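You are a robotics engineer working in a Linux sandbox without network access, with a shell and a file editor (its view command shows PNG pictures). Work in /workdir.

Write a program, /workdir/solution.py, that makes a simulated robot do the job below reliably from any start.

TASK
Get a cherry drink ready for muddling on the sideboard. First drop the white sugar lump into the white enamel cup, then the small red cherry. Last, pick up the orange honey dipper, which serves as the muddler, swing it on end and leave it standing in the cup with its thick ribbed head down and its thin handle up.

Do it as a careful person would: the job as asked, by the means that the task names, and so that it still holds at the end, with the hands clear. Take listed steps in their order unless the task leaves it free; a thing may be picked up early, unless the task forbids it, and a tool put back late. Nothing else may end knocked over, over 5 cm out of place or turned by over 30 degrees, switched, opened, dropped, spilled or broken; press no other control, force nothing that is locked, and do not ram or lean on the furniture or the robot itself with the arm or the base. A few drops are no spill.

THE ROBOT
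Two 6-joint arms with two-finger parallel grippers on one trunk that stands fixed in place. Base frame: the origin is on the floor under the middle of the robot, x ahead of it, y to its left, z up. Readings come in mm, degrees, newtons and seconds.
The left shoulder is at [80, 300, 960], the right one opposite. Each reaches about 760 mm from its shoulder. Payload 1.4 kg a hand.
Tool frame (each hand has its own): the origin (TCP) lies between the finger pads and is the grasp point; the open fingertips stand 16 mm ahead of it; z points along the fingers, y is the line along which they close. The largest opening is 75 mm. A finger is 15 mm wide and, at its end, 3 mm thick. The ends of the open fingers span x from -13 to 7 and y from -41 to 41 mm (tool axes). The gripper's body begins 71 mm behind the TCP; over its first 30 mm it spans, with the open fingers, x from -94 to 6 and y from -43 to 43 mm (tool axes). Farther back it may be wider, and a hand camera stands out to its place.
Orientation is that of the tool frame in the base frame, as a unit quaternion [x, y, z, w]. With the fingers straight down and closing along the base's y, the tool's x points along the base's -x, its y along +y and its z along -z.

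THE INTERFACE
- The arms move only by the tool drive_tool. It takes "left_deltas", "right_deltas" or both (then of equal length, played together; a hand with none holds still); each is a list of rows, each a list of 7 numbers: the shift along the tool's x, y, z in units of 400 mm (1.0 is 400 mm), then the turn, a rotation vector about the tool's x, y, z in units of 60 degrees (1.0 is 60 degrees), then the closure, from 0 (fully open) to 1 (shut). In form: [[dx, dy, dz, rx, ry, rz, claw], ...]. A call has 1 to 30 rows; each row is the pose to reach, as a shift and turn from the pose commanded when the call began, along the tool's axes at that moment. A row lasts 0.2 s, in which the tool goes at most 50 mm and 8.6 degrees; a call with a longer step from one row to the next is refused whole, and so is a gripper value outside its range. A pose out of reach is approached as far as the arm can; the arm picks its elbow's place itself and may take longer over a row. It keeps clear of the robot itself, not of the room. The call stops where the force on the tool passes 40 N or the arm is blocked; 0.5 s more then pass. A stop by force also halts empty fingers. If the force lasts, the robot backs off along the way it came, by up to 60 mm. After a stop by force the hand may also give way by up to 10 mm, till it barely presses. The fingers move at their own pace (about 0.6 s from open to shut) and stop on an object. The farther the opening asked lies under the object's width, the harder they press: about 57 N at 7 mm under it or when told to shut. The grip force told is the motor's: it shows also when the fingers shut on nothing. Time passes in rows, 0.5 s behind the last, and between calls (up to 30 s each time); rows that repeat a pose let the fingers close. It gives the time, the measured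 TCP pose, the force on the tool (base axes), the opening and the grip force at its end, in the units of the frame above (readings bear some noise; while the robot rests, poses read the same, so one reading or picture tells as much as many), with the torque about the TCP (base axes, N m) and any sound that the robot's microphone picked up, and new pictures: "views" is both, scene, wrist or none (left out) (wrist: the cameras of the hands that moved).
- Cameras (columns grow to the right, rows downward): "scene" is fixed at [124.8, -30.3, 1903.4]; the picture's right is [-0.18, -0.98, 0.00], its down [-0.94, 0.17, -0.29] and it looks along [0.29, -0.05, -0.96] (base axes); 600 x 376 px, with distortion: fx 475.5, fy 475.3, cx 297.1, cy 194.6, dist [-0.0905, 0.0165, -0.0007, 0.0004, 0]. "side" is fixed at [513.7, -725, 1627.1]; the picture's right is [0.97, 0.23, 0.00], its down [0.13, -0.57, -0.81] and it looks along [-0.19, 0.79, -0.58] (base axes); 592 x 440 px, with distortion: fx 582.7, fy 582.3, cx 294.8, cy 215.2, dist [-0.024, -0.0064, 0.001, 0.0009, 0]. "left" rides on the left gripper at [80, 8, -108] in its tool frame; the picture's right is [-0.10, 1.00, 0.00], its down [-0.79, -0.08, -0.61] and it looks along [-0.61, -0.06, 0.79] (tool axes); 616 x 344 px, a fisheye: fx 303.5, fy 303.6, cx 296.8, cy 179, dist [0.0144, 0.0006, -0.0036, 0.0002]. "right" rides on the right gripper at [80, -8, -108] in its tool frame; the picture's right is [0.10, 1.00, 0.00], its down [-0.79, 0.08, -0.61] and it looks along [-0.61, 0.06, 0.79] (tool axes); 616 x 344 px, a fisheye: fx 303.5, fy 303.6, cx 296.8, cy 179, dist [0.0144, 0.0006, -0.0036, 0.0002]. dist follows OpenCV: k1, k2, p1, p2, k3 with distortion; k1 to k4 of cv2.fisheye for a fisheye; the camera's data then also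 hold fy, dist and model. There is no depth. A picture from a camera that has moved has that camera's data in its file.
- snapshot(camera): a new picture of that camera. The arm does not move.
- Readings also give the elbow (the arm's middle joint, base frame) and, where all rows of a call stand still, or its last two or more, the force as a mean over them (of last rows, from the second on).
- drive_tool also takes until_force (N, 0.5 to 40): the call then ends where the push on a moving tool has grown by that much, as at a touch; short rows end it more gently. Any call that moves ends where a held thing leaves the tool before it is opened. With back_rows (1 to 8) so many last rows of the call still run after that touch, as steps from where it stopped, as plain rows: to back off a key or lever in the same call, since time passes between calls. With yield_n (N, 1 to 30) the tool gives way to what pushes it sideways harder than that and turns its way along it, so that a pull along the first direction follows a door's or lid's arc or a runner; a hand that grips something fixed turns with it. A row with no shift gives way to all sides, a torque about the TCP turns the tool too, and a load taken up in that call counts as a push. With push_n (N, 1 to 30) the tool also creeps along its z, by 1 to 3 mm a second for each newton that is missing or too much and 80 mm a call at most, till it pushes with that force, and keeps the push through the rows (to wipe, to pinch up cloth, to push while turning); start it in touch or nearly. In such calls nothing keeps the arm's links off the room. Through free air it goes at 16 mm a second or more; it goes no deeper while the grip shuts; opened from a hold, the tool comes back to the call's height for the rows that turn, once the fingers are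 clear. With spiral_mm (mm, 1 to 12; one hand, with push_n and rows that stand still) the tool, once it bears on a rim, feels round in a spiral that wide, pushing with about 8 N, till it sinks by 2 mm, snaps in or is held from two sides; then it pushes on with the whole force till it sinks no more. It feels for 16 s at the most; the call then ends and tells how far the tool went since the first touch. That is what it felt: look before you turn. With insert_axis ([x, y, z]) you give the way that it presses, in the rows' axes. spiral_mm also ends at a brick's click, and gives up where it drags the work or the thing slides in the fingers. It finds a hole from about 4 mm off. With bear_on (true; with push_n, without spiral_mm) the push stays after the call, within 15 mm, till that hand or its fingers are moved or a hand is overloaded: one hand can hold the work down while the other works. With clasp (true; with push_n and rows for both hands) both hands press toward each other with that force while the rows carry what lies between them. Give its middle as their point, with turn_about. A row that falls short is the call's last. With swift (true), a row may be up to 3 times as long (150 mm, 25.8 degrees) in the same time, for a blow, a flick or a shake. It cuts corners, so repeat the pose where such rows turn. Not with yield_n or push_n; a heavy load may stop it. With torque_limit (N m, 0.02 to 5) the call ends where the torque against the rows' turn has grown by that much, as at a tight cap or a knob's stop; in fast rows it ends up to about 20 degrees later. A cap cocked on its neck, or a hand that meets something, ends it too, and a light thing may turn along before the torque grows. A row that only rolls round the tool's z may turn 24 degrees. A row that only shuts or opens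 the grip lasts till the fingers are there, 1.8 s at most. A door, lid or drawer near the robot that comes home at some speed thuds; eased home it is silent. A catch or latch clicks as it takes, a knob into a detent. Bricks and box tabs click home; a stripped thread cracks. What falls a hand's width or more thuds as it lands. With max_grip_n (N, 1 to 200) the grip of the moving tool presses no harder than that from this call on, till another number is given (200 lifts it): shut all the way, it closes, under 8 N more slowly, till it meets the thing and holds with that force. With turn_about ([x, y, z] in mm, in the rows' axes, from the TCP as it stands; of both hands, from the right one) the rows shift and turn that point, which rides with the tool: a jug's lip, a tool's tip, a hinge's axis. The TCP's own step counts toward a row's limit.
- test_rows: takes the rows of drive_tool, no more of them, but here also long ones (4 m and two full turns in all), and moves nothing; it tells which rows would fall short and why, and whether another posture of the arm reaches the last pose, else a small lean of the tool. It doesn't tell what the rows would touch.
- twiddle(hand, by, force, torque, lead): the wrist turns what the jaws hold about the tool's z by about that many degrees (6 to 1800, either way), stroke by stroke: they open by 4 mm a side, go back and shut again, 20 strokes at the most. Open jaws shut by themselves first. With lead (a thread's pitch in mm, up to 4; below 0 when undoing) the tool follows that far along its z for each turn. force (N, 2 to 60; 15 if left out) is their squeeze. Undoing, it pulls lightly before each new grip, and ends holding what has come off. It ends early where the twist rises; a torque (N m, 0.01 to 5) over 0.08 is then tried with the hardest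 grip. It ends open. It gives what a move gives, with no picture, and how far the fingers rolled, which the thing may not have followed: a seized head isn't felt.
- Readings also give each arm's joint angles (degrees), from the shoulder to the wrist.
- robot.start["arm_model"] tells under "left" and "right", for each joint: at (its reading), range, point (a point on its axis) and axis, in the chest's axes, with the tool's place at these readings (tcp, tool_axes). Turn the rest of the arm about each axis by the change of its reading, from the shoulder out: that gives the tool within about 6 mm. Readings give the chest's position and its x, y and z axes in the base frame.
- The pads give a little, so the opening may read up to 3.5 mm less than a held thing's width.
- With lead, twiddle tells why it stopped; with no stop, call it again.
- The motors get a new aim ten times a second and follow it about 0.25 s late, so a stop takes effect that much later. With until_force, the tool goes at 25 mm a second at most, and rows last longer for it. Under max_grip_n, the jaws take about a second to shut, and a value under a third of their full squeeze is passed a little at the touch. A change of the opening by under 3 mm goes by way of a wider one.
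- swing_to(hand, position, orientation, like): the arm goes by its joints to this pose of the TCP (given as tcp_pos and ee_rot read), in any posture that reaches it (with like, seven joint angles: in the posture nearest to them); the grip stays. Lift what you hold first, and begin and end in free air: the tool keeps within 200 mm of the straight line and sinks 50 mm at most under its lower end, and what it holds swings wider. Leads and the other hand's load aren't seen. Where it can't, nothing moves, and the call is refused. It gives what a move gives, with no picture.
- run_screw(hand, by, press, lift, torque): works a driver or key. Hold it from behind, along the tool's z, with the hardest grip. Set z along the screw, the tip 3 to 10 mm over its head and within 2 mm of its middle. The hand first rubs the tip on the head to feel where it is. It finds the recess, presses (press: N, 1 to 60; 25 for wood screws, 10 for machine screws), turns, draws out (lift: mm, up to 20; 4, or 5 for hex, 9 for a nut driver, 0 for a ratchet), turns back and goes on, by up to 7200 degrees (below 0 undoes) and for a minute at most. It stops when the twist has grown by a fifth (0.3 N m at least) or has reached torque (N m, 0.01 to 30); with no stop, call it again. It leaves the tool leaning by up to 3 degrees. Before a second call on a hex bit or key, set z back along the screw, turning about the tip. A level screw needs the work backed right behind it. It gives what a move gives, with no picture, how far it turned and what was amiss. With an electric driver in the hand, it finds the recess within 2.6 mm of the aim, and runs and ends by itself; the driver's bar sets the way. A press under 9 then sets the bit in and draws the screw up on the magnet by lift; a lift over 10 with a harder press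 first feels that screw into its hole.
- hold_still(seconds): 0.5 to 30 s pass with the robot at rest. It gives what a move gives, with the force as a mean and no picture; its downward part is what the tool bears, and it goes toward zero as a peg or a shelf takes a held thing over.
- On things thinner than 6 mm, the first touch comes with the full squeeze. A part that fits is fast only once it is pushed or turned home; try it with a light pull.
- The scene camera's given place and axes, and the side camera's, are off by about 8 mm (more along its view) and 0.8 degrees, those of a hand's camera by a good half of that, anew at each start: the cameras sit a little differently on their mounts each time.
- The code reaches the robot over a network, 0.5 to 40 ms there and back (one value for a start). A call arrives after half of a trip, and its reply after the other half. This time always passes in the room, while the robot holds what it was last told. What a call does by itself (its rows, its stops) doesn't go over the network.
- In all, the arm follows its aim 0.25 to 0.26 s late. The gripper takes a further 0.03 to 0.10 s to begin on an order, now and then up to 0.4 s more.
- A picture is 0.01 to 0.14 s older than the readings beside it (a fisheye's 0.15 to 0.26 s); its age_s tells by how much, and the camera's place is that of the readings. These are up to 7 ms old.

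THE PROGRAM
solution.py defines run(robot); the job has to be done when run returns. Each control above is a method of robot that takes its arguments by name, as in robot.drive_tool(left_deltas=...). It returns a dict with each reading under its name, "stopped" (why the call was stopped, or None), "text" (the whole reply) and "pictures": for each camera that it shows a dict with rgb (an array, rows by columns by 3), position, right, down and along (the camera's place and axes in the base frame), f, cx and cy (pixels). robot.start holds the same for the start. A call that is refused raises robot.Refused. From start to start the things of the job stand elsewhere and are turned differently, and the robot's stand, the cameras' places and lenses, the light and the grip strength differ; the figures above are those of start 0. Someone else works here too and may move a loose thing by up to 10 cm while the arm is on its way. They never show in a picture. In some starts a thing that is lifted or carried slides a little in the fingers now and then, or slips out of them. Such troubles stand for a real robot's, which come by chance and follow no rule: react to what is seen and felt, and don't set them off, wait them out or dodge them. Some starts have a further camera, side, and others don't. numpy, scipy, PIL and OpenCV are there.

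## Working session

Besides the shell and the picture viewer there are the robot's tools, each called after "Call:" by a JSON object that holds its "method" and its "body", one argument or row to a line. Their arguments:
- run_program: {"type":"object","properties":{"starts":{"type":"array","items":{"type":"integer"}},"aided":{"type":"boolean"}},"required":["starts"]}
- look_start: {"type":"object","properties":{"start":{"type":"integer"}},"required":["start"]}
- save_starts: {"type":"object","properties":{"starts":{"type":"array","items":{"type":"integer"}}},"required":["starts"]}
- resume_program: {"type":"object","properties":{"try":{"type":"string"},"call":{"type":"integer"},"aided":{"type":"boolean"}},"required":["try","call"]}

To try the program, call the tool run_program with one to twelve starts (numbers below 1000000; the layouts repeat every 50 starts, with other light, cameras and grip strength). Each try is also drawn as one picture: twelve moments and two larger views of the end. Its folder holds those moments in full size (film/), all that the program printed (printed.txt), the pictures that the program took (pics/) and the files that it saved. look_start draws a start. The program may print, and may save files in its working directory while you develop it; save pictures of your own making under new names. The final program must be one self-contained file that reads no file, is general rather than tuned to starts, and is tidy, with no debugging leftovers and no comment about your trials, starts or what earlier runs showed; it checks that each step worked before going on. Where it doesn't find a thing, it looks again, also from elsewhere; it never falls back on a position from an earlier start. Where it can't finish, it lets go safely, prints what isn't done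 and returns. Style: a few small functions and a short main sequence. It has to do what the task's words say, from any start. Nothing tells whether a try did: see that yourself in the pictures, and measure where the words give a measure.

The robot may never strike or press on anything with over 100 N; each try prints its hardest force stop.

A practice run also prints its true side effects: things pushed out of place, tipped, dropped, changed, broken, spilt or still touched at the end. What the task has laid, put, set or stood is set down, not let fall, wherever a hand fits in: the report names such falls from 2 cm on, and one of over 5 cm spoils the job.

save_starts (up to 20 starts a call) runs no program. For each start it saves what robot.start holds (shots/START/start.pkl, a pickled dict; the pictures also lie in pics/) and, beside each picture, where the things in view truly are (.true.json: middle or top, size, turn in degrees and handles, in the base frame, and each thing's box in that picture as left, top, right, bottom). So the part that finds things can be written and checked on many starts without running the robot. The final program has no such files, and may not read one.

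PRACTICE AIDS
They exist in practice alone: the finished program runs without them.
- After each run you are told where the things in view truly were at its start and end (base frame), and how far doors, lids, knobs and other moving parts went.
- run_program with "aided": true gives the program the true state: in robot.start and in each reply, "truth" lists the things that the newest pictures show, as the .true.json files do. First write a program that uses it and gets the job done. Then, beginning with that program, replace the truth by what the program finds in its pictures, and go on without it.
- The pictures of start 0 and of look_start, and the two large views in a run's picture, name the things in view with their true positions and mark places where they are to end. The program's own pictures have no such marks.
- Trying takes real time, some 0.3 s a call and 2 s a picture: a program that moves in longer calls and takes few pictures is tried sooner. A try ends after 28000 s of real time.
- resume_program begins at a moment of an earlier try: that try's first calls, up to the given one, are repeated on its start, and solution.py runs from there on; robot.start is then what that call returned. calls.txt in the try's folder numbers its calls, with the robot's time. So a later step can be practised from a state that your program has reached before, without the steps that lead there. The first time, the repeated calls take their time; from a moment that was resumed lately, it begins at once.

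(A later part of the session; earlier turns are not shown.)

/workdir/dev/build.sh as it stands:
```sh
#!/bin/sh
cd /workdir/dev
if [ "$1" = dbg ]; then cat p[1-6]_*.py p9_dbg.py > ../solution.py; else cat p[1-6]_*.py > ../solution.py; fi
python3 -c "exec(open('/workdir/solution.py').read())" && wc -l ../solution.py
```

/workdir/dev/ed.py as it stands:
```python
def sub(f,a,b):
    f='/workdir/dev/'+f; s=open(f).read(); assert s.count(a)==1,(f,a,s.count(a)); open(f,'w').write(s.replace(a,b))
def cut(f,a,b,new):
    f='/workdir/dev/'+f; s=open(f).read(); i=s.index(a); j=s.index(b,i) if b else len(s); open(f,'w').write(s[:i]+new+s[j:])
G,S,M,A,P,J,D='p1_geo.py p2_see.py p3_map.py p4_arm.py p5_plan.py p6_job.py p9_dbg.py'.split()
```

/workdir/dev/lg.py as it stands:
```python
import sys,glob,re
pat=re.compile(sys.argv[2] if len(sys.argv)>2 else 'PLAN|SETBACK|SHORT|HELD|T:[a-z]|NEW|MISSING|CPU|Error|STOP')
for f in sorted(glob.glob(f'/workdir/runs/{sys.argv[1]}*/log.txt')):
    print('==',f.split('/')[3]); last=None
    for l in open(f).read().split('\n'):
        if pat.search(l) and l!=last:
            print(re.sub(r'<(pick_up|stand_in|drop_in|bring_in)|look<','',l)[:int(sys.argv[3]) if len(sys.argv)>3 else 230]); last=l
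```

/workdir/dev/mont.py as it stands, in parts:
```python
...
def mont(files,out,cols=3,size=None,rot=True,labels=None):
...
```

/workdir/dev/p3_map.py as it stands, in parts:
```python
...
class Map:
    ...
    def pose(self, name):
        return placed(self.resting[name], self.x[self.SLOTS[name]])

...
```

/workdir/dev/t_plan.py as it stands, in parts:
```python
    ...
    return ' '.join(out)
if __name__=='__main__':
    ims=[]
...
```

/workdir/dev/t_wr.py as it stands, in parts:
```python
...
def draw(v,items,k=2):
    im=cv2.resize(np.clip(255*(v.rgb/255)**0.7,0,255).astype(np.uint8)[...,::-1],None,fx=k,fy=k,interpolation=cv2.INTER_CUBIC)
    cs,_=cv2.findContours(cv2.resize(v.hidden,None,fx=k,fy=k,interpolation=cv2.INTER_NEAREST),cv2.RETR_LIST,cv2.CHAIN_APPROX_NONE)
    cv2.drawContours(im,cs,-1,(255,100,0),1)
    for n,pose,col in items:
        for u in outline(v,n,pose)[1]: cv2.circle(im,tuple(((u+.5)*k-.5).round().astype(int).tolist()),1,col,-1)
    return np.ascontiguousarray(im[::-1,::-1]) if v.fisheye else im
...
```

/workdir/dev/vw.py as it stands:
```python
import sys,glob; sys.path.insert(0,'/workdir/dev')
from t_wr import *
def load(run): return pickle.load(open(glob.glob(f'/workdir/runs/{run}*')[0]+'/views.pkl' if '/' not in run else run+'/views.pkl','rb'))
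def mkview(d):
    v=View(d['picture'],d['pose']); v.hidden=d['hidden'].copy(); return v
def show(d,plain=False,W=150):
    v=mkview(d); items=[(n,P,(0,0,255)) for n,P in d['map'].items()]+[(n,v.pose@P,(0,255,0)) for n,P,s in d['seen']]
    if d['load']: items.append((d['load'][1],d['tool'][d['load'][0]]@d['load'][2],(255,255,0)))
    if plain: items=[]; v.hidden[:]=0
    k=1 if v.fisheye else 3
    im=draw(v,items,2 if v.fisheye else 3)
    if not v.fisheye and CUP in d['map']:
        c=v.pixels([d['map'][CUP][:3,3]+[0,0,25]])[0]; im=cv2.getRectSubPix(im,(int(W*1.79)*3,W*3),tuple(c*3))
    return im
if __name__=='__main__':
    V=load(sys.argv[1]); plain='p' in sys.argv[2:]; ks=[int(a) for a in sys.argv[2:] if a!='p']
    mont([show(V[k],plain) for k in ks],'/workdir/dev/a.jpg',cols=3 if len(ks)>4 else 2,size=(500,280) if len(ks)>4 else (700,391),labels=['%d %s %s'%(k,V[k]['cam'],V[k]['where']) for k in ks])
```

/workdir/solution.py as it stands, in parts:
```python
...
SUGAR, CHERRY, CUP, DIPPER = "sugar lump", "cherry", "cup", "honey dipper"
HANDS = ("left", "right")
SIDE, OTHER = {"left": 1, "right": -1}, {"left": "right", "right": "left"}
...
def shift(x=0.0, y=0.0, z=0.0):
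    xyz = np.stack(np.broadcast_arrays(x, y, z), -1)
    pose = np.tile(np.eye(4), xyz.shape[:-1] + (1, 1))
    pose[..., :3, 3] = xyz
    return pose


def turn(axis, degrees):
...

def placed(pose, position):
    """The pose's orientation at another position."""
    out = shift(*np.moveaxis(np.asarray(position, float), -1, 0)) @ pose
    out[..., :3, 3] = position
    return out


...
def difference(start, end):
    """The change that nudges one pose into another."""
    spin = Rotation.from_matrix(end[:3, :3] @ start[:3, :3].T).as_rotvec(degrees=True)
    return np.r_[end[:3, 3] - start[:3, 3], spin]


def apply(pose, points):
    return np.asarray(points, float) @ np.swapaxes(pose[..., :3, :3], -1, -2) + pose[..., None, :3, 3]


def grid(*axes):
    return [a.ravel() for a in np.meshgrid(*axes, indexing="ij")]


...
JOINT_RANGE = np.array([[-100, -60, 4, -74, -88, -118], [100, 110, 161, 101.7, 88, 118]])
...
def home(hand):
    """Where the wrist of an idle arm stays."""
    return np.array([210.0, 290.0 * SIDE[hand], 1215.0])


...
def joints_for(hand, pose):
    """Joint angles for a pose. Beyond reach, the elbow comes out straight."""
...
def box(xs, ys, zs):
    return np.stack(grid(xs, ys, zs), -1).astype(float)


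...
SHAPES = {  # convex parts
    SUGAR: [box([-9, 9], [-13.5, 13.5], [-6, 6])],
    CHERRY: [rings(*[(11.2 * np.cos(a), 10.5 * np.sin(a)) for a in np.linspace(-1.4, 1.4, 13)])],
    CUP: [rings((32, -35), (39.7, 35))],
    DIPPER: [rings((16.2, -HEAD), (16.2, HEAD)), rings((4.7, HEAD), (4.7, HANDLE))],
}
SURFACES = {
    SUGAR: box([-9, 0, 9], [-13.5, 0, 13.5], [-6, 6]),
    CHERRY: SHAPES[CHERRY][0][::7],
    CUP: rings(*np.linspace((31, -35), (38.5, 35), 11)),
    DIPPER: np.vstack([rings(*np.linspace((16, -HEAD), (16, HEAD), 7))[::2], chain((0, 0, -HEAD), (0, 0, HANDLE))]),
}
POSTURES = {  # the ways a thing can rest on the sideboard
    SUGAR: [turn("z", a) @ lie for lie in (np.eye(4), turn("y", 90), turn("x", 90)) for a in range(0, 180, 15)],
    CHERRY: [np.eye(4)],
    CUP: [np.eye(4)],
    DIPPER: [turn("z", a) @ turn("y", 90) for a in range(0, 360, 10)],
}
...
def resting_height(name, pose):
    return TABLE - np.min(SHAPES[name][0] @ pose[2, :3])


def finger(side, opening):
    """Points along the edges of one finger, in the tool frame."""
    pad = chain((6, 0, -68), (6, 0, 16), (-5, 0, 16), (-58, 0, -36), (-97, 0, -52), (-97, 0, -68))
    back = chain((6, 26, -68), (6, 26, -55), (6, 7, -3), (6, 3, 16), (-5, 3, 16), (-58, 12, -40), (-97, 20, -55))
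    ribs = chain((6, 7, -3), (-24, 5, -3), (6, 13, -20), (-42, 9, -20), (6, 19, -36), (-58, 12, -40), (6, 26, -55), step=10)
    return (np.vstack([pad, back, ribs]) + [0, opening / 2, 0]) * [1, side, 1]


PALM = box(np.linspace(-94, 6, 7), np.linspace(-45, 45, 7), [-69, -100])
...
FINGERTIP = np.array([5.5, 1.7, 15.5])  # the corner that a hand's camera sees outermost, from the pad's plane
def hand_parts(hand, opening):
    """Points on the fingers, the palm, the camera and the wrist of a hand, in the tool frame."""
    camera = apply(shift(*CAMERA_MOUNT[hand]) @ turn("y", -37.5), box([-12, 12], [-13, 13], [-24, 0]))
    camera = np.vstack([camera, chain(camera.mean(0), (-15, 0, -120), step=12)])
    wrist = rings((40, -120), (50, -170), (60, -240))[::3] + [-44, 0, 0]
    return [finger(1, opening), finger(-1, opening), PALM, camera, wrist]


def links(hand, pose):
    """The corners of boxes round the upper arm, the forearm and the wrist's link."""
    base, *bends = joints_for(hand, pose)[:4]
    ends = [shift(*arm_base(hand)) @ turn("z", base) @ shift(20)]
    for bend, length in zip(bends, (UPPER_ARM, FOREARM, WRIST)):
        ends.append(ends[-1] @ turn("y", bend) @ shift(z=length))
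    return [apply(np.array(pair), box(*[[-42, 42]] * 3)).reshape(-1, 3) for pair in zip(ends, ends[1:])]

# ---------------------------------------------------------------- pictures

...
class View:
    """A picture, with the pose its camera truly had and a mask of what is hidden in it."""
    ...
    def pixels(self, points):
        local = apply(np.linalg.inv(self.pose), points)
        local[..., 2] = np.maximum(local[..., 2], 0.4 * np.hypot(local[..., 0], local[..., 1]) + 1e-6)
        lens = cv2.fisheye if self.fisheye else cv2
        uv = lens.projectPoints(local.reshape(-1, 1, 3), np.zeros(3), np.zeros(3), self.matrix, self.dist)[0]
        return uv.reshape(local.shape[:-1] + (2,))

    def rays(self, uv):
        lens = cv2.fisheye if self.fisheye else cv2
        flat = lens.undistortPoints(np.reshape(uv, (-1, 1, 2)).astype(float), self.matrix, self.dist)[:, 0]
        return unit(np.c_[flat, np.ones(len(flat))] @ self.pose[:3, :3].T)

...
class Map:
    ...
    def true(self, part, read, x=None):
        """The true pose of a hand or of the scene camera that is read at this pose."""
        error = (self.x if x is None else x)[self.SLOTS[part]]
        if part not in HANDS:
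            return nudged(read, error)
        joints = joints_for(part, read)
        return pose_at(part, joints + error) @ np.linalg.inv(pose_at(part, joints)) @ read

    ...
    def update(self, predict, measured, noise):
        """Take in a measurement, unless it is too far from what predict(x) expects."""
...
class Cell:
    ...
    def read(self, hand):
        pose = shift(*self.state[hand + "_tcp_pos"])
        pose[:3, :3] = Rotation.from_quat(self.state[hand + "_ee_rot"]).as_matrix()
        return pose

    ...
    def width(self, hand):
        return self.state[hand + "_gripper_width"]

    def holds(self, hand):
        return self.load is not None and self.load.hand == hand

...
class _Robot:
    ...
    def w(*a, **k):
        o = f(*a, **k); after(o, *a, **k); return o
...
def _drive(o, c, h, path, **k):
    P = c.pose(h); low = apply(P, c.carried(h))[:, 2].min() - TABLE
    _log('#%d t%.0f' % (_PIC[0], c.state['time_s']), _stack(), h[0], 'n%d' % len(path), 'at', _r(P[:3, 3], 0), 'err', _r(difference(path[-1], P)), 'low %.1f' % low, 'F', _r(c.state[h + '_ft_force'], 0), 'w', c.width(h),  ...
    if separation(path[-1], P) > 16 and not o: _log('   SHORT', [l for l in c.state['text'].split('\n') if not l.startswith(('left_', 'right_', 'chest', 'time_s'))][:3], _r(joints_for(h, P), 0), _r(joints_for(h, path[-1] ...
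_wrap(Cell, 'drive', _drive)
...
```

Call:
{"method": "run_program", "body": {
  "starts": [3,11],
  "aided": true
}}

```text
start 3: the program ran to its end; ended at 16 s after 14 calls; force stops 0; side effects: none; picture: runs/009_start3/film.png
truly, at the start (base frame, mm): sugar lump middle [385.0, 140.0, 896.0], turned 50.0 degrees; enamel cup middle [445.0, 40.0, 925.0], turned 7.0 degrees; cherry middle [532.0, 119.0, 900.0], turned 45.0 degrees; honey dipper middle [454.0, -194.0, 906.0], turned 80.0 degrees; boiled potato middle [436.0, -340.0, 913.0], turned 72.0 degrees; boiled potato dish middle [496.0, -340.0, 902.0], turned -90.0 degrees; boiled potato middle [496.0, -340.0, 913.0], turned 99.0 degrees; right sideboard drawer middle [488.0, -320.0, 774.0], slid to 0.0 (shut 0.0, open 256.0); left sideboard drawer middle [488.0, 220.0, 774.0], slid to 0.0 (shut 0.0, open 256.0); boiled potato middle [556.0, -340.0, 913.0], turned 81.0 degrees; ricer saucer middle [513.0, -490.0, 910.0], turned -90.0 degrees; potato ricer middle [529.0, -490.0, 983.0], turned -90.0 degrees
truly, at the end (base frame, mm): sugar lump middle [385.0, 140.0, 896.0], turned 50.0 degrees; enamel cup middle [445.0, 40.0, 925.0], turned 7.0 degrees; cherry middle [532.0, 119.0, 900.0], turned 45.0 degrees; honey dipper middle [454.0, -194.0, 906.0], turned 80.0 degrees; boiled potato middle [436.0, -340.0, 913.0], turned 72.0 degrees; boiled potato middle [496.0, -340.0, 913.0], turned 99.0 degrees; boiled potato dish middle [496.0, -340.0, 902.0], turned -90.0 degrees; boiled potato middle [556.0, -340.0, 913.0], turned 81.0 degrees; right sideboard drawer middle [488.0, -320.0, 774.0], slid to 0.0 (shut 0.0, open 256.0); left sideboard drawer middle [488.0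, 220.0, 774.0], slid to 0.0 (shut 0.0, open 256.0); potato ricer middle [529.0, -490.0, 983.0], turned -90.0 degrees; ricer saucer middle [513.0, -490.0, 910.0], turned -90.0 degrees; potato ricer lever middle [621.0, -490.0, 1211.0], turned to 98.0 degrees (shut 0.0, open 98.0); vanilla drawer middle [704.0, -280.0, 1358.0], slid to 0.0 (shut 0.0, open 98.0); star anise drawer middle [704.0, -165.0, 1358.0], slid to 0.0 (shut 0.0, open 98.0); nutmeg drawer middle [704.0, 65.0, 1358.0], slid to 0.0 (shut 0.0, open 98.0)
truly, parts that move: right sideboard drawer slides from 0 (shut) to 256 (open) mm: 0 at the start, 0 to 0 on the way, 0 at the end; left sideboard drawer slides from 0 (shut) to 256 (open) mm: 0 at the start, 0 to 0 on the way, 0 at the end; nutmeg drawer slides from 0 (shut) to 98 (open) mm: 0 at the start, 0 to 0 on the way, 0 at the end; bay leaf drawer slides from 0 (shut) to 98 (open) mm: 0 at the start, 0 to 0 on the way, 0 at the end; potato ricer lever turns from 0 (shut) to 98 (open) degrees: 98 at the start, 98 to 98 on the way, 98 at the end; vanilla drawer slides from 0 (shut) to 98 (open) mm: 0 at the start, 0 to 0 on the way, 0 at the end; star anise drawer slides from 0 (shut) to 98 (open) mm: 0 at the start, 0 to 0 on the way, 0 at the end
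solution.py:883: RuntimeWarning: invalid value encountered in multiply
  place = home(hand) + cell.holds(hand) * np.array([cell.front - 280, -60 * SIDE[hand], 0])
  r = _umath_linalg.det(a, signature=signature)
s=True)
           ~~~~~~~~~~~~~~~~~~~~^^^^^^^^^^^^^^^^^^^^^^^^^^^^^^^
  File "scipy/spatial/transform/_rotation.pyx", line 1159, in scipy.spatial.transform._rotation.Rotation.from_matrix
    u, s, vh = gufunc(a, signature=signature)
               ~~~~~~^^^^^^^^^^^^^^^^^^^^^^^^
    raise LinAlgError("SVD did not converge")
numpy.linalg.LinAlgError: SVD did not converge

start 11: the program ran to its end; ended at 16 s after 14 calls; force stops 0; side effects: none; picture: runs/009_start11/film.png
truly, at the start (base frame, mm): sugar lump middle [538.0, 40.0, 896.0], turned 59.0 degrees; enamel cup middle [518.0, -45.0, 925.0], turned 179.0 degrees; cherry middle [463.0, 167.0, 900.0], turned -10.0 degrees; honey dipper middle [538.0, -197.0, 906.0], turned -140.0 degrees; boiled potato middle [436.0, -440.0, 913.0], turned 72.0 degrees; boiled potato dish middle [496.0, -440.0, 902.0], turned -90.0 degrees; boiled potato middle [496.0, -440.0, 913.0], turned 99.0 degrees; right sideboard drawer middle [488.0, -420.0, 774.0], slid to 0.0 (shut 0.0, open 256.0); left sideboard drawer middle [488.0, 120.0, 774.0], slid to 0.0 (shut 0.0, open 256.0); boiled potato middle [556.0, -440.0, 913.0], turned 81.0 degrees; ricer saucer middle [513.0, -590.0, 910.0], turned -90.0 degrees; potato ricer middle [529.0, -590.0, 983.0], turned -90.0 degrees
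truly, at the end (base frame, mm): sugar lump middle [538.0, 40.0, 896.0], turned 59.0 degrees; enamel cup middle [518.0, -45.0, 925.0], turned 179.0 degrees; cherry middle [463.0, 167.0, 900.0], turned -10.0 degrees; honey dipper middle [538.0, -197.0, 906.0], turned -140.0 degrees; boiled potato middle [436.0, -440.0, 913.0], turned 72.0 degrees; boiled potato middle [496.0, -440.0, 913.0], turned 99.0 degrees; boiled potato dish middle [496.0, -440.0, 902.0], turned -90.0 degrees; boiled potato middle [556.0, -440.0, 913.0], turned 81.0 degrees; left sideboard drawer middle [488.0, 120.0, 774.0], slid to 0.0 (shut 0.0, open 256.0); right sideboard drawer middle [488.0, -420.0, 774.0], slid to 0.0 (shut 0.0, open 256.0); star anise drawer middle [704.0, -265.0, 1358.0], slid to 0.0 (shut 0.0, open 98.0); potato ricer middle [529.0, -590.0, 983.0], turned -90.0 degrees; cinnamon drawer middle [704.0, -150.0, 1358.0], slid to 0.0 (shut 0.0, open 98.0); ricer saucer middle [513.0, -590.0, 910.0], turned -90.0 degrees; vanilla drawer middle [704.0, -380.0, 1358.0], slid to 0.0 (shut 0.0, open 98.0); bay leaf drawer middle [704.0, 80.0, 1358.0], slid to 0.0 (shut 0.0, open 98.0)
truly, parts that move: right sideboard drawer slides from 0 (shut) to 256 (open) mm: 0 at the start, 0 to 0 on the way, 0 at the end; left sideboard drawer slides from 0 (shut) to 256 (open) mm: 0 at the start, 0 to 0 on the way, 0 at the end; bay leaf drawer slides from 0 (shut) to 98 (open) mm: 0 at the start, 0 to 0 on the way, 0 at the end; star anise drawer slides from 0 (shut) to 98 (open) mm: 0 at the start, 0 to 0 on the way, 0 at the end; cinnamon drawer slides from 0 (shut) to 98 (open) mm: 0 at the start, 0 to 0 on the way, 0 at the end; potato ricer lever turns from 0 (shut) to 98 (open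) degrees: 98 at the start, 98 to 98 on the way, 98 at the end; vanilla drawer slides from 0 (shut) to 98 (open) mm: 0 at the start, 0 to 0 on the way, 0 at the end
solution.py:883: RuntimeWarning: invalid value encountered in multiply
  place = home(hand) + cell.holds(hand) * np.array([cell.front - 280, -60 * SIDE[hand], 0])
  r = _umath_linalg.det(a, signature=signature)
s=True)
           ~~~~~~~~~~~~~~~~~~~~^^^^^^^^^^^^^^^^^^^^^^^^^^^^^^^
  File "scipy/spatial/transform/_rotation.pyx", line 1159, in scipy.spatial.transform._rotation.Rotation.from_matrix
    u, s, vh = gufunc(a, signature=signature)
               ~~~~~~^^^^^^^^^^^^^^^^^^^^^^^^
    raise LinAlgError("SVD did not converge")
numpy.linalg.LinAlgError: SVD did not converge
```

```bash
cd /workdir/dev && python3 - <<'EOF'
from ed import *
sub(J,'''    place = home(hand) + cell.holds(hand) * np.array([cell.front - 280, -60 * SIDE[hand], 0])
''','''    place = home(hand) + ([cell.front - 280, -60 * SIDE[hand], 0] if cell.holds(hand) else 0)
''')
EOF
cat > mock.py <<'EOF'
"""Crude offline stand-in for the robot: ideal arms, flat-shaded pictures. usage: mock.py start[,start..] [events]"""
import sys,os,json,pickle,numpy as np,cv2
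g={'__name__':'sol'}; exec(compile(open('/workdir/solution.py').read(),'solution.py','exec'),g); globals().update({k:v for k,v in g.items() if not k.startswith('_') and k!='run'})
NM={'sugar lump':SUGAR,'cherry':CHERRY,'enamel cup':CUP,'honey dipper':DIPPER}; COL={SUGAR:(235,225,205),CUP:(215,200,180),CHERRY:(140,8,22),DIPPER:(200,105,18)}
def cam(p):
    T=shift(*p['position']); T[:3,:3]=np.transpose([p['right'],p['down'],p['along']]); return T
class Mock:
    class Refused(Exception): pass
    def __init__(s,i,ev='',seed=0):
        s.start=pickle.load(open(f'/workdir/shots/{i}/start.pkl','rb')); s.start.pop('truth',None); s.rng=np.random.default_rng(1000*seed+i); s.ev=set(ev.split(',')); s.notes=[]; s.t=0
        th={t['name']:t for k in('scene','side') if os.path.exists(f'/workdir/shots/{i}/pics/000_{k}.true.json') for t in json.load(open(f'/workdir/shots/{i}/pics/000_{k}.true.json'))['things']}
        d=th['boiled potato dish']['centre']; s.off=(d[0]-496,d[1]+290); s.dish=box(d[0]+np.array([-98,98]),d[1]+np.array([-42,42]),[890,925])
        s.P={}
        for k,n in NM.items():
            T=shift(*th[k]['centre'])@turn('z',th[k]['yaw']); s.P[n]=T@turn('y',90)@shift(z=-24) if n==DIPPER else T
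        s.T={}; s.w={}; s.mount={}; s.held=None; s.inside=[]; s.rays={}
        for h in HANDS:
            T=shift(*s.start[h+'_tcp_pos']); T[:3,:3]=Rotation.from_quat(s.start[h+'_ee_rot']).as_matrix(); s.T[h]=T; s.w[h]=75.; s.mount[h]=np.linalg.inv(T)@cam(s.start['pictures'][h])
        if 'all' in s.ev:
            for n in s.P: s.move(n)
    def note(s,t):
        if t not in s.notes: s.notes.append(t)
    def move(s,n,lo=30,hi=100,near=None):
        for _ in range(200):
            a=s.rng.uniform(0,6.3); p=(s.P[n][:2,3] if near is None else near)+s.rng.uniform(lo,hi)*np.array([np.cos(a),np.sin(a)])
            Q=placed(turn('z',s.rng.uniform(0,360)*(near is not None))@(s.P[n] if near is None else POSTURES[n][0]),[*p,0]); Q[2,3]=resting_height(n,Q); pts=apply(Q,SURFACES[n])
            if pts[:,0].min()>315+s.off[0] and pts[:,0].max()<720+s.off[0] and -235+s.off[1]<pts[:,1].min() and p[1]<330 and min(np.linalg.norm(p-[60,y]) for y in(300,-300))<715 and all(cKDTree(pts).query(apply(s.P[m],SURFACES[m]))[0].min()>12 and np.linalg.norm(p-s.P[m][:2,3])>45 for m in s.P if m!=n and m not in s.inside):
                if n==CUP:
                    for m in s.inside: s.P[m]=shift(*Q[:3,3]-s.P[n][:3,3])@s.P[m]
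                s.P[n]=Q; return
    def state(s,**k):
        o=dict(stopped=None,text='',time_s=s.t,**k)
        for h in HANDS: o.update({h+'_tcp_pos':s.T[h][:3,3].copy(),h+'_ee_rot':Rotation.from_matrix(s.T[h][:3,:3]).as_quat(),h+'_gripper_width':round(s.w[h],1),h+'_ft_force':[0,0,0],h+'_grasp_force':0,h+'_joint angles':[]})
        return o
    def hold_still(s,seconds): return s.state()
    def release(s,slip=False):
        h,n,H=s.held; s.held=None; low=apply(s.P[n],[[0,0,-26*(n==DIPPER)]])[0]; r=np.linalg.norm(low[:2]-s.P[CUP][:2,3])
        if r<(22 if n==DIPPER else 30) and (n!=DIPPER or s.P[n][2,2]>.7):
            s.inside.append(n); s.P[n]=shift(z=(897 if n==DIPPER else 905)-low[2])@s.P[n]; s.note('%s in r%.0f z%.0f'%(n[:3],r,low[2])+(' t%.0f'%np.degrees(np.arccos(min(1,s.P[n][2,2]))) if n==DIPPER else ''))
        elif slip or s.P[n][2,3]>912: s.note(n[:3]+(' slip' if slip else ' FALL')); s.move(n,0,60,s.P[n][:2,3])
        else: s.P[n][2,3]=resting_height(n,s.P[n])
    def drive_tool(s,left_deltas=None,right_deltas=None,**k):
        h,rows=('left',left_deltas) if left_deltas else ('right',right_deltas); T0=s.T[h]; stop=None
        if len(rows)>30: raise s.Refused('rows')
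        for r in rows:
            D=shift(*np.array(r[:3])*400); D[:3,:3]=Rotation.from_rotvec(np.array(r[3:6])*60,degrees=True).as_matrix(); T=T0@D; d=difference(s.T[h],T); s.t+=.2
            if np.linalg.norm(d[:3])>50 or np.linalg.norm(d[3:])>8.6: s.note('REFUSED'); raise s.Refused('step')
            j=joints_for(h,T)
            if (j<JOINT_RANGE[0]).any() or (j>JOINT_RANGE[1]).any(): s.note('LIMIT%d'%np.argmax((j<JOINT_RANGE[0])|(j>JOINT_RANGE[1])))
            s.T[h]=T; w=75*(1-r[6]); mine=s.held and s.held[0]==h
            if mine:
                n=s.held[1]; s.P[n]=T@s.held[2]
                if w>s.w[h]+1: s.release(); s.w[h]=w
                elif s.P[n][2,3]>940 and 'slip'+n[:3] in s.ev and s.rng.random()<.06: s.ev.discard('slip'+n[:3]); s.release(True); s.w[h]=0; stop='        the held thing left'; break
                elif n==DIPPER and s.w[h]<12 and s.P[n][2,3]>940 and 'swing' in s.ev and s.rng.random()<.08:
                    s.ev.discard('swing'); pv=shift(*apply(s.held[2],[[0,0,61]])[0]); a=s.rng.uniform(10,40)*np.sign(s.held[2][0,2]); s.held=(h,n,pv@turn('y',a)@np.linalg.inv(pv)@s.held[2]); s.note('swing%.0f'%a)
            else:
                for n in s.P:
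                    q=apply(np.linalg.inv(T)@s.P[n],[[0,0,z] for z in ((61,0) if n==DIPPER else (0,))]); ok=np.linalg.norm(q-[-3,0,6],axis=1)<14
                    if w==0 and s.w[h]>0 and ok.any() and n not in s.inside and n!=CUP:
                        s.held=(h,n,shift(0,-q[ok][0,1])@np.linalg.inv(T)@s.P[n]); w={SUGAR:17.6,CHERRY:21.1,DIPPER:9.4 if ok[0] else 30}[n]
                s.w[h]=w
            pts=apply(T,np.vstack(hand_parts(h,s.w[h]))); other=apply(s.T[OTHER[h]],np.vstack(hand_parts(OTHER[h],s.w[OTHER[h]])))
            if cKDTree(other).query(pts)[0].min()<25: s.note('HIT hand')
            if s.held and s.held[0]==h: pts=np.vstack([pts,apply(s.P[s.held[1]],SURFACES[s.held[1]])])
            if (pts[pts[:,0]>310+s.off[0],2]<885).any(): s.note('HIT table')
            if (pts[pts[:,0]>200,1]>550+s.off[1]).any(): s.note('HIT wall')
            for n in list(s.P):
                if s.held and n==s.held[1] or n in s.inside and n!=DIPPER: continue
                if cKDTree(apply(s.P[n],SURFACES[n])).query(pts)[0].min()<2.5: s.note('HIT '+n[:3])
                if 'move'+n[:3] in s.ev and np.linalg.norm(T[:3,3]-s.P[n][:3,3])<s.rng.uniform(80,130) and n not in s.inside and s.rng.random()<.3: s.ev.discard('move'+n[:3]); s.move(n); s.note('moved '+n[:3])
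        o=s.state(); o['stopped']=stop; return o
    def snapshot(s,camera):
        p=dict(s.start['pictures'][camera]); C=s.T[camera]@s.mount[camera] if camera in HANDS else cam(p)
        p.update(position=C[:3,3],right=C[:3,0],down=C[:3,1],along=C[:3,2]); v=View(p,np.eye(4)); H,W=v.hidden.shape
        if camera not in s.rays: s.rays[camera]=v.rays(np.stack(grid(np.arange(H),np.arange(W))[::-1],-1))
        v.pose=C; r=s.rays[camera]@C[:3,:3].T; q=(C[:3,3]+r*(890-C[2,3])/np.minimum(r[:,2:],-1e-6)).reshape(H,W,3)
        im=np.where(((abs(q[...,0]-520-s.off[0])<210)&(abs(q[...,1]-s.off[1])<550))[...,None],np.uint8([92,48,30]),np.uint8([190,160,130])).astype(np.uint8)
        parts=[(s.dish,(220,210,190),0)]+[(apply(s.P[n],x),COL[n],60*(n in s.inside and i==0)) for n in s.P for i,x in enumerate(SHAPES[n])]
        for h in HANDS:
            tip=lambda sd:np.vstack([finger(sd,s.w[h])[finger(sd,s.w[h])[:,2]<10],(FINGERTIP+[0,s.w[h]/2,0])*[1,sd,1]])
            parts+=[(apply(s.T[h],x),(30,25,22),0) for x in ([tip(1),tip(-1),PALM] if h==camera else hand_parts(h,s.w[h]))]+[(x,(200,190,180),0) for x in links(h,s.T[h]) if camera=='scene']
        for x,c,b in sorted(parts,key=lambda a:-np.linalg.norm(a[0].mean(0)-C[:3,3])-a[2]):
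            if apply(np.linalg.inv(C),x)[:,2].max()>10: cv2.fillConvexPoly(im,cv2.convexHull(np.int32(16*v.pixels(x))),c,cv2.LINE_AA,4)
        p['rgb']=np.clip(cv2.GaussianBlur(im,(0,0),.6)+s.rng.normal(0,1.5,im.shape),0,255).astype(np.uint8); return s.state(pictures={camera:p})
if __name__=='__main__':
    import io,contextlib,time
    ids=sum([list(range(int(a.split('-')[0]),int(a.split('-')[-1])+1)) for a in sys.argv[1].split(',')],[])
    for i in ids:
        m=Mock(i,*sys.argv[2:3],*map(int,sys.argv[3:4])); d=f'/workdir/runs/m{i}'; os.makedirs(d,exist_ok=True); os.chdir(d); out=io.StringIO(); t=time.time()
        for k in('_L','_V'): g.get(k,[]).clear()
        with contextlib.redirect_stdout(out): g['run'](m)
        print(i,'OK ' if m.inside==[SUGAR,CHERRY,DIPPER] else 'BAD','%.0fs'%(time.time()-t),'; '.join(m.notes),'|',out.getvalue().replace('\n',' / ')[-500:],flush=True)
EOF
cd .. && dev/build.sh dbg && (python3 dev/mock.py 3,11 & python3 dev/mock.py 4,0; wait)
```

```text
1174 ../solution.py
3 OK  23s sug in r12 z945; che in r13 z948; hon in r8 z897 t0 | 
4 OK  28s sug in r12 z945; che in r11 z954; hon in r10 z896 t0 | 
11 OK  23s sug in r13 z943; che in r11 z955; hon in r9 z895 t0 | 
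0 OK  19s sug in r12 z945; che in r12 z948; hon in r9 z896 t0 | 
```

Call:
{"method": "run_program", "body": {
  "starts": [3,11],
  "aided": true
}}

```text
start 3: the program ran to its end; ended at 165 s after 165 calls; force stops 0; side effects: none; picture: runs/010_start3/film.png
truly, at the start (base frame, mm): sugar lump middle [385.0, 140.0, 896.0], turned 50.0 degrees; enamel cup middle [445.0, 40.0, 925.0], turned 7.0 degrees; cherry middle [532.0, 119.0, 900.0], turned 45.0 degrees; honey dipper middle [454.0, -194.0, 906.0], turned 80.0 degrees; boiled potato middle [436.0, -340.0, 913.0], turned 72.0 degrees; boiled potato dish middle [496.0, -340.0, 902.0], turned -90.0 degrees; boiled potato middle [496.0, -340.0, 913.0], turned 99.0 degrees; right sideboard drawer middle [488.0, -320.0, 774.0], slid to 0.0 (shut 0.0, open 256.0); left sideboard drawer middle [488.0, 220.0, 774.0], slid to 0.0 (shut 0.0, open 256.0); boiled potato middle [556.0, -340.0, 913.0], turned 81.0 degrees; ricer saucer middle [513.0, -490.0, 910.0], turned -90.0 degrees; potato ricer middle [529.0, -490.0, 983.0], turned -90.0 degrees
truly, at the end (base frame, mm): sugar lump middle [447.0, 40.0, 900.0], turned 22.0 degrees; enamel cup middle [448.0, 45.0, 925.0], turned 4.0 degrees; cherry middle [465.0, 51.0, 904.0], turned 52.0 degrees; honey dipper middle [432.0, 42.0, 956.0], turned -159.0 degrees; boiled potato middle [436.0, -340.0, 913.0], turned 72.0 degrees; boiled potato middle [496.0, -340.0, 913.0], turned 99.0 degrees; boiled potato dish middle [496.0, -340.0, 902.0], turned -90.0 degrees; boiled potato middle [556.0, -340.0, 913.0], turned 81.0 degrees; left sideboard drawer middle [488.0, 220.0, 774.0], slid to 0.0 (shut 0.0, open 256.0); right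 sideboard drawer middle [488.0, -320.0, 774.0], slid to 0.0 (shut 0.0, open 256.0); ricer saucer middle [513.0, -490.0, 910.0], turned -90.0 degrees; potato ricer middle [529.0, -490.0, 983.0], turned -90.0 degrees
truly, parts that move: right sideboard drawer slides from 0 (shut) to 256 (open) mm: 0 at the start, 0 to 0 on the way, 0 at the end; left sideboard drawer slides from 0 (shut) to 256 (open) mm: 0 at the start, 0 to 0 on the way, 0 at the end; nutmeg drawer slides from 0 (shut) to 98 (open) mm: 0 at the start, 0 to 0 on the way, 0 at the end; bay leaf drawer slides from 0 (shut) to 98 (open) mm: 0 at the start, 0 to 0 on the way, 0 at the end; potato ricer lever turns from 0 (shut) to 98 (open) degrees: 98 at the start, 98 to 98 on the way, 98 at the end; vanilla drawer slides from 0 (shut) to 98 (open) mm: 0 at the start, 0 to 0 on the way, 0 at the end; star anise drawer slides from 0 (shut) to 98 (open) mm: 0 at the start, 0 to 0 on the way, 0 at the end; cinnamon drawer slides from 0 (shut) to 98 (open) mm: 0 at the start, 0 to 0 on the way, 0 at the end

start 11: the program ran to its end; ended at 174 s after 176 calls; force stops 0; side effects: none; picture: runs/010_start11/film.png
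truly, at the start (base frame, mm): sugar lump middle [538.0, 40.0, 896.0], turned 59.0 degrees; enamel cup middle [518.0, -45.0, 925.0], turned 179.0 degrees; cherry middle [463.0, 167.0, 900.0], turned -10.0 degrees; honey dipper middle [538.0, -197.0, 906.0], turned -140.0 degrees; boiled potato middle [436.0, -440.0, 913.0], turned 72.0 degrees; boiled potato dish middle [496.0, -440.0, 902.0], turned -90.0 degrees; boiled potato middle [496.0, -440.0, 913.0], turned 99.0 degrees; right sideboard drawer middle [488.0, -420.0, 774.0], slid to 0.0 (shut 0.0, open 256.0); left sideboard drawer middle [488.0, 120.0, 774.0], slid to 0.0 (shut 0.0, open 256.0); boiled potato middle [556.0, -440.0, 913.0], turned 81.0 degrees; ricer saucer middle [513.0, -590.0, 910.0], turned -90.0 degrees; potato ricer middle [529.0, -590.0, 983.0], turned -90.0 degrees
truly, at the end (base frame, mm): sugar lump middle [451.0, 5.0, 900.0], turned -129.0 degrees; enamel cup middle [448.0, 17.0, 925.0], turned 174.0 degrees; cherry middle [461.0, 31.0, 905.0], turned 10.0 degrees; honey dipper middle [433.0, 19.0, 957.0], turned -151.0 degrees; boiled potato middle [436.0, -440.0, 913.0], turned 72.0 degrees; boiled potato middle [496.0, -440.0, 913.0], turned 99.0 degrees; boiled potato dish middle [496.0, -440.0, 902.0], turned -90.0 degrees; left sideboard drawer middle [488.0, 120.0, 774.0], slid to 0.0 (shut 0.0, open 256.0); boiled potato middle [556.0, -440.0, 913.0], turned 81.0 degrees; right sideboard drawer middle [488.0, -420.0, 774.0], slid to 0.0 (shut 0.0, open 256.0)
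truly, parts that move: right sideboard drawer slides from 0 (shut) to 256 (open) mm: 0 at the start, 0 to 0 on the way, 0 at the end; left sideboard drawer slides from 0 (shut) to 256 (open) mm: 0 at the start, 0 to 0 on the way, 0 at the end; bay leaf drawer slides from 0 (shut) to 98 (open) mm: 0 at the start, 0 to 0 on the way, 0 at the end; star anise drawer slides from 0 (shut) to 98 (open) mm: 0 at the start, 0 to 0 on the way, 0 at the end; cinnamon drawer slides from 0 (shut) to 98 (open) mm: 0 at the start, 0 to 0 on the way, 0 at the end; potato ricer lever turns from 0 (shut) to 98 (open) degrees: 98 at the start, 98 to 98 on the way, 98 at the end; vanilla drawer slides from 0 (shut) to 98 (open) mm: 0 at the start, 0 to 0 on the way, 0 at the end; nutmeg drawer slides from 0 (shut) to 98 (open) mm: 0 at the start, 0 to 0 on the way, 0 at the end
sugar lump: the way to the sugar lump is no longer clear
```

```bash
cd /workdir; python3 dev/lg.py 010 'PLAN|SETBACK|SHORT|HELD|T:[a-z]|NEW|MISSING|CPU|Error|STOP|check_cup' 330
```

```text
== 010_start11
#4 view0 left calibrate T:sug(538 40 896 0 890) cup(518 -45 925 0 890) che(463 167 900 14 886) hon(538 -197 906 0 890)
#17 view4 scene search T: | che e-1.0 s1.00 NEW(459 154) | cup e-1.0 s1.00 NEW(514 -59) | hon e-1.0 s1.00 NEW(553 -197) | sug e-1.0 s1.00 NEW(534 27)
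PLAN sugar lump left direct 0 cost 2.2 tilt 48 bank 0 (-29 30 81 21 3 2)
PLAN sugar lump left direct 0 cost 2.3 tilt 52 bank 0 (-28 27 89 13 3 2)
#29 view8 scene pick_up T:cup(448 13 925 0 890) | hon e1.0 s0.98 | cup e86.4 s0.94 NEW(442 8)
SETBACK the way to the sugar lump is no longer clear
PLAN sugar lump left direct 0 cost 4.4 tilt 20 bank -8 (-26 56 24 79 4 -12)
#53 view15 scene sight_cup T:sug(377 -20 988 6 980) | che e3.6 s0.80 | hon e1.2 s1.00
#59 view18 scene check_cup T:sug(460 2 1000 16 990) | che e1.0 s0.93 | hon e0.5 s1.00
#61 view19 left check_cup T: | cup e1.6 s1.00 | hon e2.1 s0.74
#63 view20 right check_cup T: | hon e0.5 s0.94 | cup e0.7 s0.94 | che e1.7 s0.85
#69 view21 left drop_in T:sug(453 3 900 180 894)
PLAN cherry left direct 0 cost 1.5 tilt 20 bank 0 (-19 23 79 58 -1 -3)
#91 view28 scene sight_cup T:che(376 -14 995 17 980) | hon e0.4 s0.98
#97 view31 scene check_cup T:che(456 9 1002 24 986) | hon e0.4 s1.00
#99 view32 left check_cup T: | cup e2.0 s1.00 | hon e2.2 s0.70
#101 view33 right check_cup T: | hon e0.9 s0.90 | cup e0.1 s0.97
#109 view34 left drop_in T:sug(452 1 900 180 894) che(459 26 905 104 890)
PLAN honey dipper right direct 61 cost 2.2 tilt 40 bank -15 (10 13 101 25 -9 -33)
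PLAN honey dipper right direct 61 cost 2.1 tilt 44 bank -10 (8 13 102 22 -14 -29)
#144 view44 scene sight_cup T:hon(478 -47 1020 5 999) | cup e0.9 s0.94
#153 view47 scene check_cup T:hon(445 19 1020 89 969)
#155 view48 right check_cup T:
#157 view49 left check_cup T: | cup e0.6 s1.00
#159 view50 right track_load T: | HELD was ang 136.6 grip(-3 -0 8) foot(1 -2 974) | HELD fit0.70 ang 134.6 grip(-6 -0 8) foot(1 -2 972)
#161 view51 left track_load T: | HELD was ang 136.6 grip(-3 -0 8) foot(1 -2 974) | HELD fit0.40 ang 127.6 grip(-7 -0 10) foot(12 -6 971)
#164 view52 left stand_in T:sug(451 2 900 180 894) cup(447 14 925 0 890) che(458 27 905 104 890) hon(440 21 982 89 932)
   SHORT ["right joints allow a turn about the tool's z of: [220.0, -10.0]"] (59 34 62 68 49 -103) (58 35 63 69 45 -104) [58.2, 34.0, 0.0, 75.7, 54.7, 138.7, -100.3]
#166 view53 scene stand_in T:sug(451 5 900 180 894) cup(448 17 925 0 890) che(462 31 905 120 888) hon(444 22 963 93 911)
#169 view54 left stand_in T:che(461 31 905 119 889) hon(433 19 957 104 903)
CPU 15
== 010_start3
#4 view0 left calibrate T:sug(385 140 896 0 890) cup(445 40 925 0 890) che(532 119 900 14 886) hon(454 -194 906 0 890)
#17 view4 scene search T: | che e-1.0 s0.65 NEW(526 116) | cup e-1.0 s0.91 NEW(440 36) | hon e-1.0 s1.00 NEW(447 -221) | sug e-1.0 s1.00 NEW(380 135)
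PLAN sugar lump left direct 0 cost 1.5 tilt 20 bank 0 (-27 11 94 55 5 13)
PLAN sugar lump left direct 0 cost 1.5 tilt 16 bank 0 (-26 16 89 60 4 13)
#45 view13 scene sight_cup T:sug(372 11 1000 10 991) | hon e0.2 s1.00 | che e0.7 s0.50
#47 view14 left sight_cup T:sug(372 11 999 10 991) | cup e1.2 s0.96 | che e2.4 s0.79 | hon e0.8 s0.88
#51 view16 scene check_cup T:sug(451 27 996 19 986) | hon e0.1 s1.00
#53 view17 left check_cup T: | cup e1.1 s1.00 | hon e0.7 s0.86
#55 view18 right check_cup T: | hon e0.1 s0.76 | cup e0.8 s0.89
#64 view19 left drop_in T:sug(451 37 900 0 894)
PLAN cherry left direct 0 cost 1.5 tilt 24 bank 0 (-20 41 52 63 4 9)
#85 view26 scene sight_cup T:che(377 8 991 13 977) | hon e0.2 s1.00
#91 view29 scene check_cup T:che(455 32 1002 8 990) | hon e0.2 s1.00
#93 view30 left check_cup T: | cup e2.4 s1.00 | hon e2.6 s0.88
#95 view31 right check_cup T: | hon e0.5 s0.79 | cup e0.8 s0.91
#101 view32 left drop_in T:sug(444 35 900 0 894) che(459 53 905 59 886)
PLAN honey dipper right direct 61 cost 0.8 tilt -8 bank -15 (30 36 63 75 16 -50)
PLAN honey dipper right direct 61 cost 0.8 tilt -8 bank -10 (28 38 58 81 13 -50)
#133 view42 scene sight_cup T:hon(429 -70 1033 38 989) | cup e1.4 s0.89
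#142 view45 scene check_cup T:hon(440 40 1025 87 974)
#144 view46 right check_cup T:
#146 view47 left check_cup T: | cup e0.7 s0.98
#148 view48 right track_load T: | HELD was ang 7.8 grip(-4 -0 4) foot(-1 -1 975) | HELD fit0.24 ang 2.8 grip(-3 -0 2) foot(-11 -0 975)
#150 view49 left track_load T: | HELD was ang 7.8 grip(-4 -0 4) foot(-1 -1 975) | HELD fit0.39 ang 2.8 grip(-4 -0 5) foot(-8 -0 975)
#153 view50 left stand_in T:hon(437 40 984 86 933)
#155 view51 scene stand_in T:sug(447 40 900 0 894) cup(448 45 925 0 890) che(463 56 904 60 887) hon(440 46 963 89 912)
#158 view52 left stand_in T:che(465 51 904 30 888) hon(432 42 956 97 904)
   SHORT ["right joints allow a turn about the tool's z of: [100.0, -130.0]"] (64 19 103 -18 66 14) (64 16 101 -12 66 15) [64.9, 17.7, 0.0, 117.9, -34.6, 155.5, 15.5]
CPU 14
```

```bash
cd /workdir && python3 - <<'EOF'
import sys; sys.path.insert(0,'dev')
from vw import *
def crop(d,plain=False,W=110):
    v=mkview(d); items=[] if plain else [(n,v.pose@P,(0,255,0)) for n,P,s in d['seen']]
    if plain: v.hidden[:]=0
    im=draw(v,items,3); c=(v.pixels([d['map'][CUP][:3,3]+[0,0,55]])[0]+.5)*3
    if v.fisheye: c=np.array(im.shape[1::-1])-c
    return cv2.getRectSubPix(im,(W*4,W*4),tuple(c))
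A=load('010_start3'); B=load('010_start11')
ims=[crop(A[49]),crop(A[50],1),crop(A[53],1),crop(A[-1],1,60),crop(B[51]),crop(B[52],1),crop(B[55],1),crop(B[-1],1,60)]
mont(ims,'dev/a.jpg',cols=4,size=(350,350))
open('dev/vw.py','a').write('')
EOF
sed -n '/#150 /,$p' runs/010_start3/log.txt | cut -c1-200; sed -n '/#161 /,$p' runs/010_start11/log.txt | cut -c1-200
```

```text
#150 view49 left track_load<stand_in T: | HELD was ang 7.8 grip(-4 -0 4) foot(-1 -1 975) | HELD fit0.39 ang 2.8 grip(-4 -0 5) foot(-8 -0 975)
#151 t150 reach<stand_in r n5 at (433 38 1017) err (1.1 -2.3 -0.9 -0.5 0.6 -0.1) low 41.9 F (2 1 2) w 9.3 37.3  
#153 view50 left stand_in T:hon(437 40 984 86 933)
#154 t154 stand_in r n7 at (434 43 994) err (2.0 2.3 15.2 2.4 -2.0 -0.7) low 12.8 F (-0 -0 4) w 9.3 37.0  
#155 view51 scene stand_in T:sug(447 40 900 0 894) cup(448 45 925 0 890) che(463 56 904 60 887) hon(440 46 963 89 912)
#156 t155 set_opening<let_go<stand_in r n1 at (435 42 995) err (0.7 -0.8 1.0 0.1 -0.2 -0.2) low 13.5 F (0 0 1) w 49.9 0.0  
#158 view52 left stand_in T:che(465 51 904 30 888) hon(432 42 956 97 904)
#159 t158 stand_in r n6 at (390 46 997) err (-0.1 1.8 -23.2 -0.2 -0.1 0.4) low 14.7 F (3 4 -2) w 49.9 0.1  
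   SHORT ["right joints allow a turn about the tool's z of: [100.0, -130.0]"] (64 19 103 -18 66 14) (64 16 101 -12 66 15) [64.9, 17.7, 0.0, 117.9, -34.6, 155.5, 15.5]
#161 view53 left stand_in T:
#162 t161 rise<stand_in r n7 at (391 46 1125) err (0.6 -0.1 -6.5 -0.9 0.4 -0.0) low 143.7 F (1 -1 -2) w 49.9 0.1  
#163 view54 scene look T: | cup e4.6 s1.00
#164 t165 travel<park r n15 at (264 -215 1079) err (-0.9 -0.9 7.5 0.8 -0.6 -0.5) low 173.5 F (1 2 2) w 74.9 0.1  
#165 view55 scene look T: | cup e3.6 s0.98
CPU 14
#161 view51 left track_load<stand_in T: | HELD was ang 136.6 grip(-3 -0 8) foot(1 -2 974) | HELD fit0.40 ang 127.6 grip(-7 -0 10) foot(12 -6 971)
#162 t160 reach<stand_in r n5 at (433 21 1031) err (1.9 -1.0 1.9 -0.4 0.0 0.2) low 46.8 F (3 5 2) w 9.1 36.8  
#164 view52 left stand_in T:sug(451 2 900 180 894) cup(447 14 925 0 890) che(458 27 905 104 890) hon(440 21 982 89 932)
#165 t163 stand_in r n7 at (433 22 1010) err (2.2 0.8 19.7 0.5 -4.2 -0.7) low 25.0 F (4 7 4) w 9.1 36.8  
   SHORT ["right joints allow a turn about the tool's z of: [220.0, -10.0]"] (59 34 62 68 49 -103) (58 35 63 69 45 -104) [58.2, 34.0, 0.0, 75.7, 54.7, 138.7, -100.3]
#166 view53 scene stand_in T:sug(451 5 900 180 894) cup(448 17 925 0 890) che(462 31 905 120 888) hon(444 22 963 93 911)
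#167 t164 set_opening<let_go<stand_in r n1 at (430 24 1000) err (-2.8 1.3 -10.0 0.8 2.7 0.5) low 71.4 F (-0 -1 1) w 50.3 0.0  
#169 view54 left stand_in T:che(461 31 905 119 889) hon(433 19 957 104 903)
#170 t167 stand_in r n7 at (398 32 1039) err (0.0 -1.6 -11.1 -0.8 1.4 0.2) low 112.8 F (2 2 0) w 50.3 0.0  
#172 view55 left stand_in T:
#173 t169 rise<stand_in r n2 at (398 30 1083) err (-0.6 -2.4 7.1 1.0 -0.5 -0.1) low 155.6 F (-4 -10 -5) w 50.3 0.1  
#174 view56 scene look T:
#175 t174 travel<park r n24 at (265 -214 1070) err (-0.8 3.1 0.1 -0.9 -0.1 0.2) low 164.2 F (1 1 2) w 75.2 0.1  
#176 view57 scene look T: | cup e4.4 s1.00
CPU 15
```

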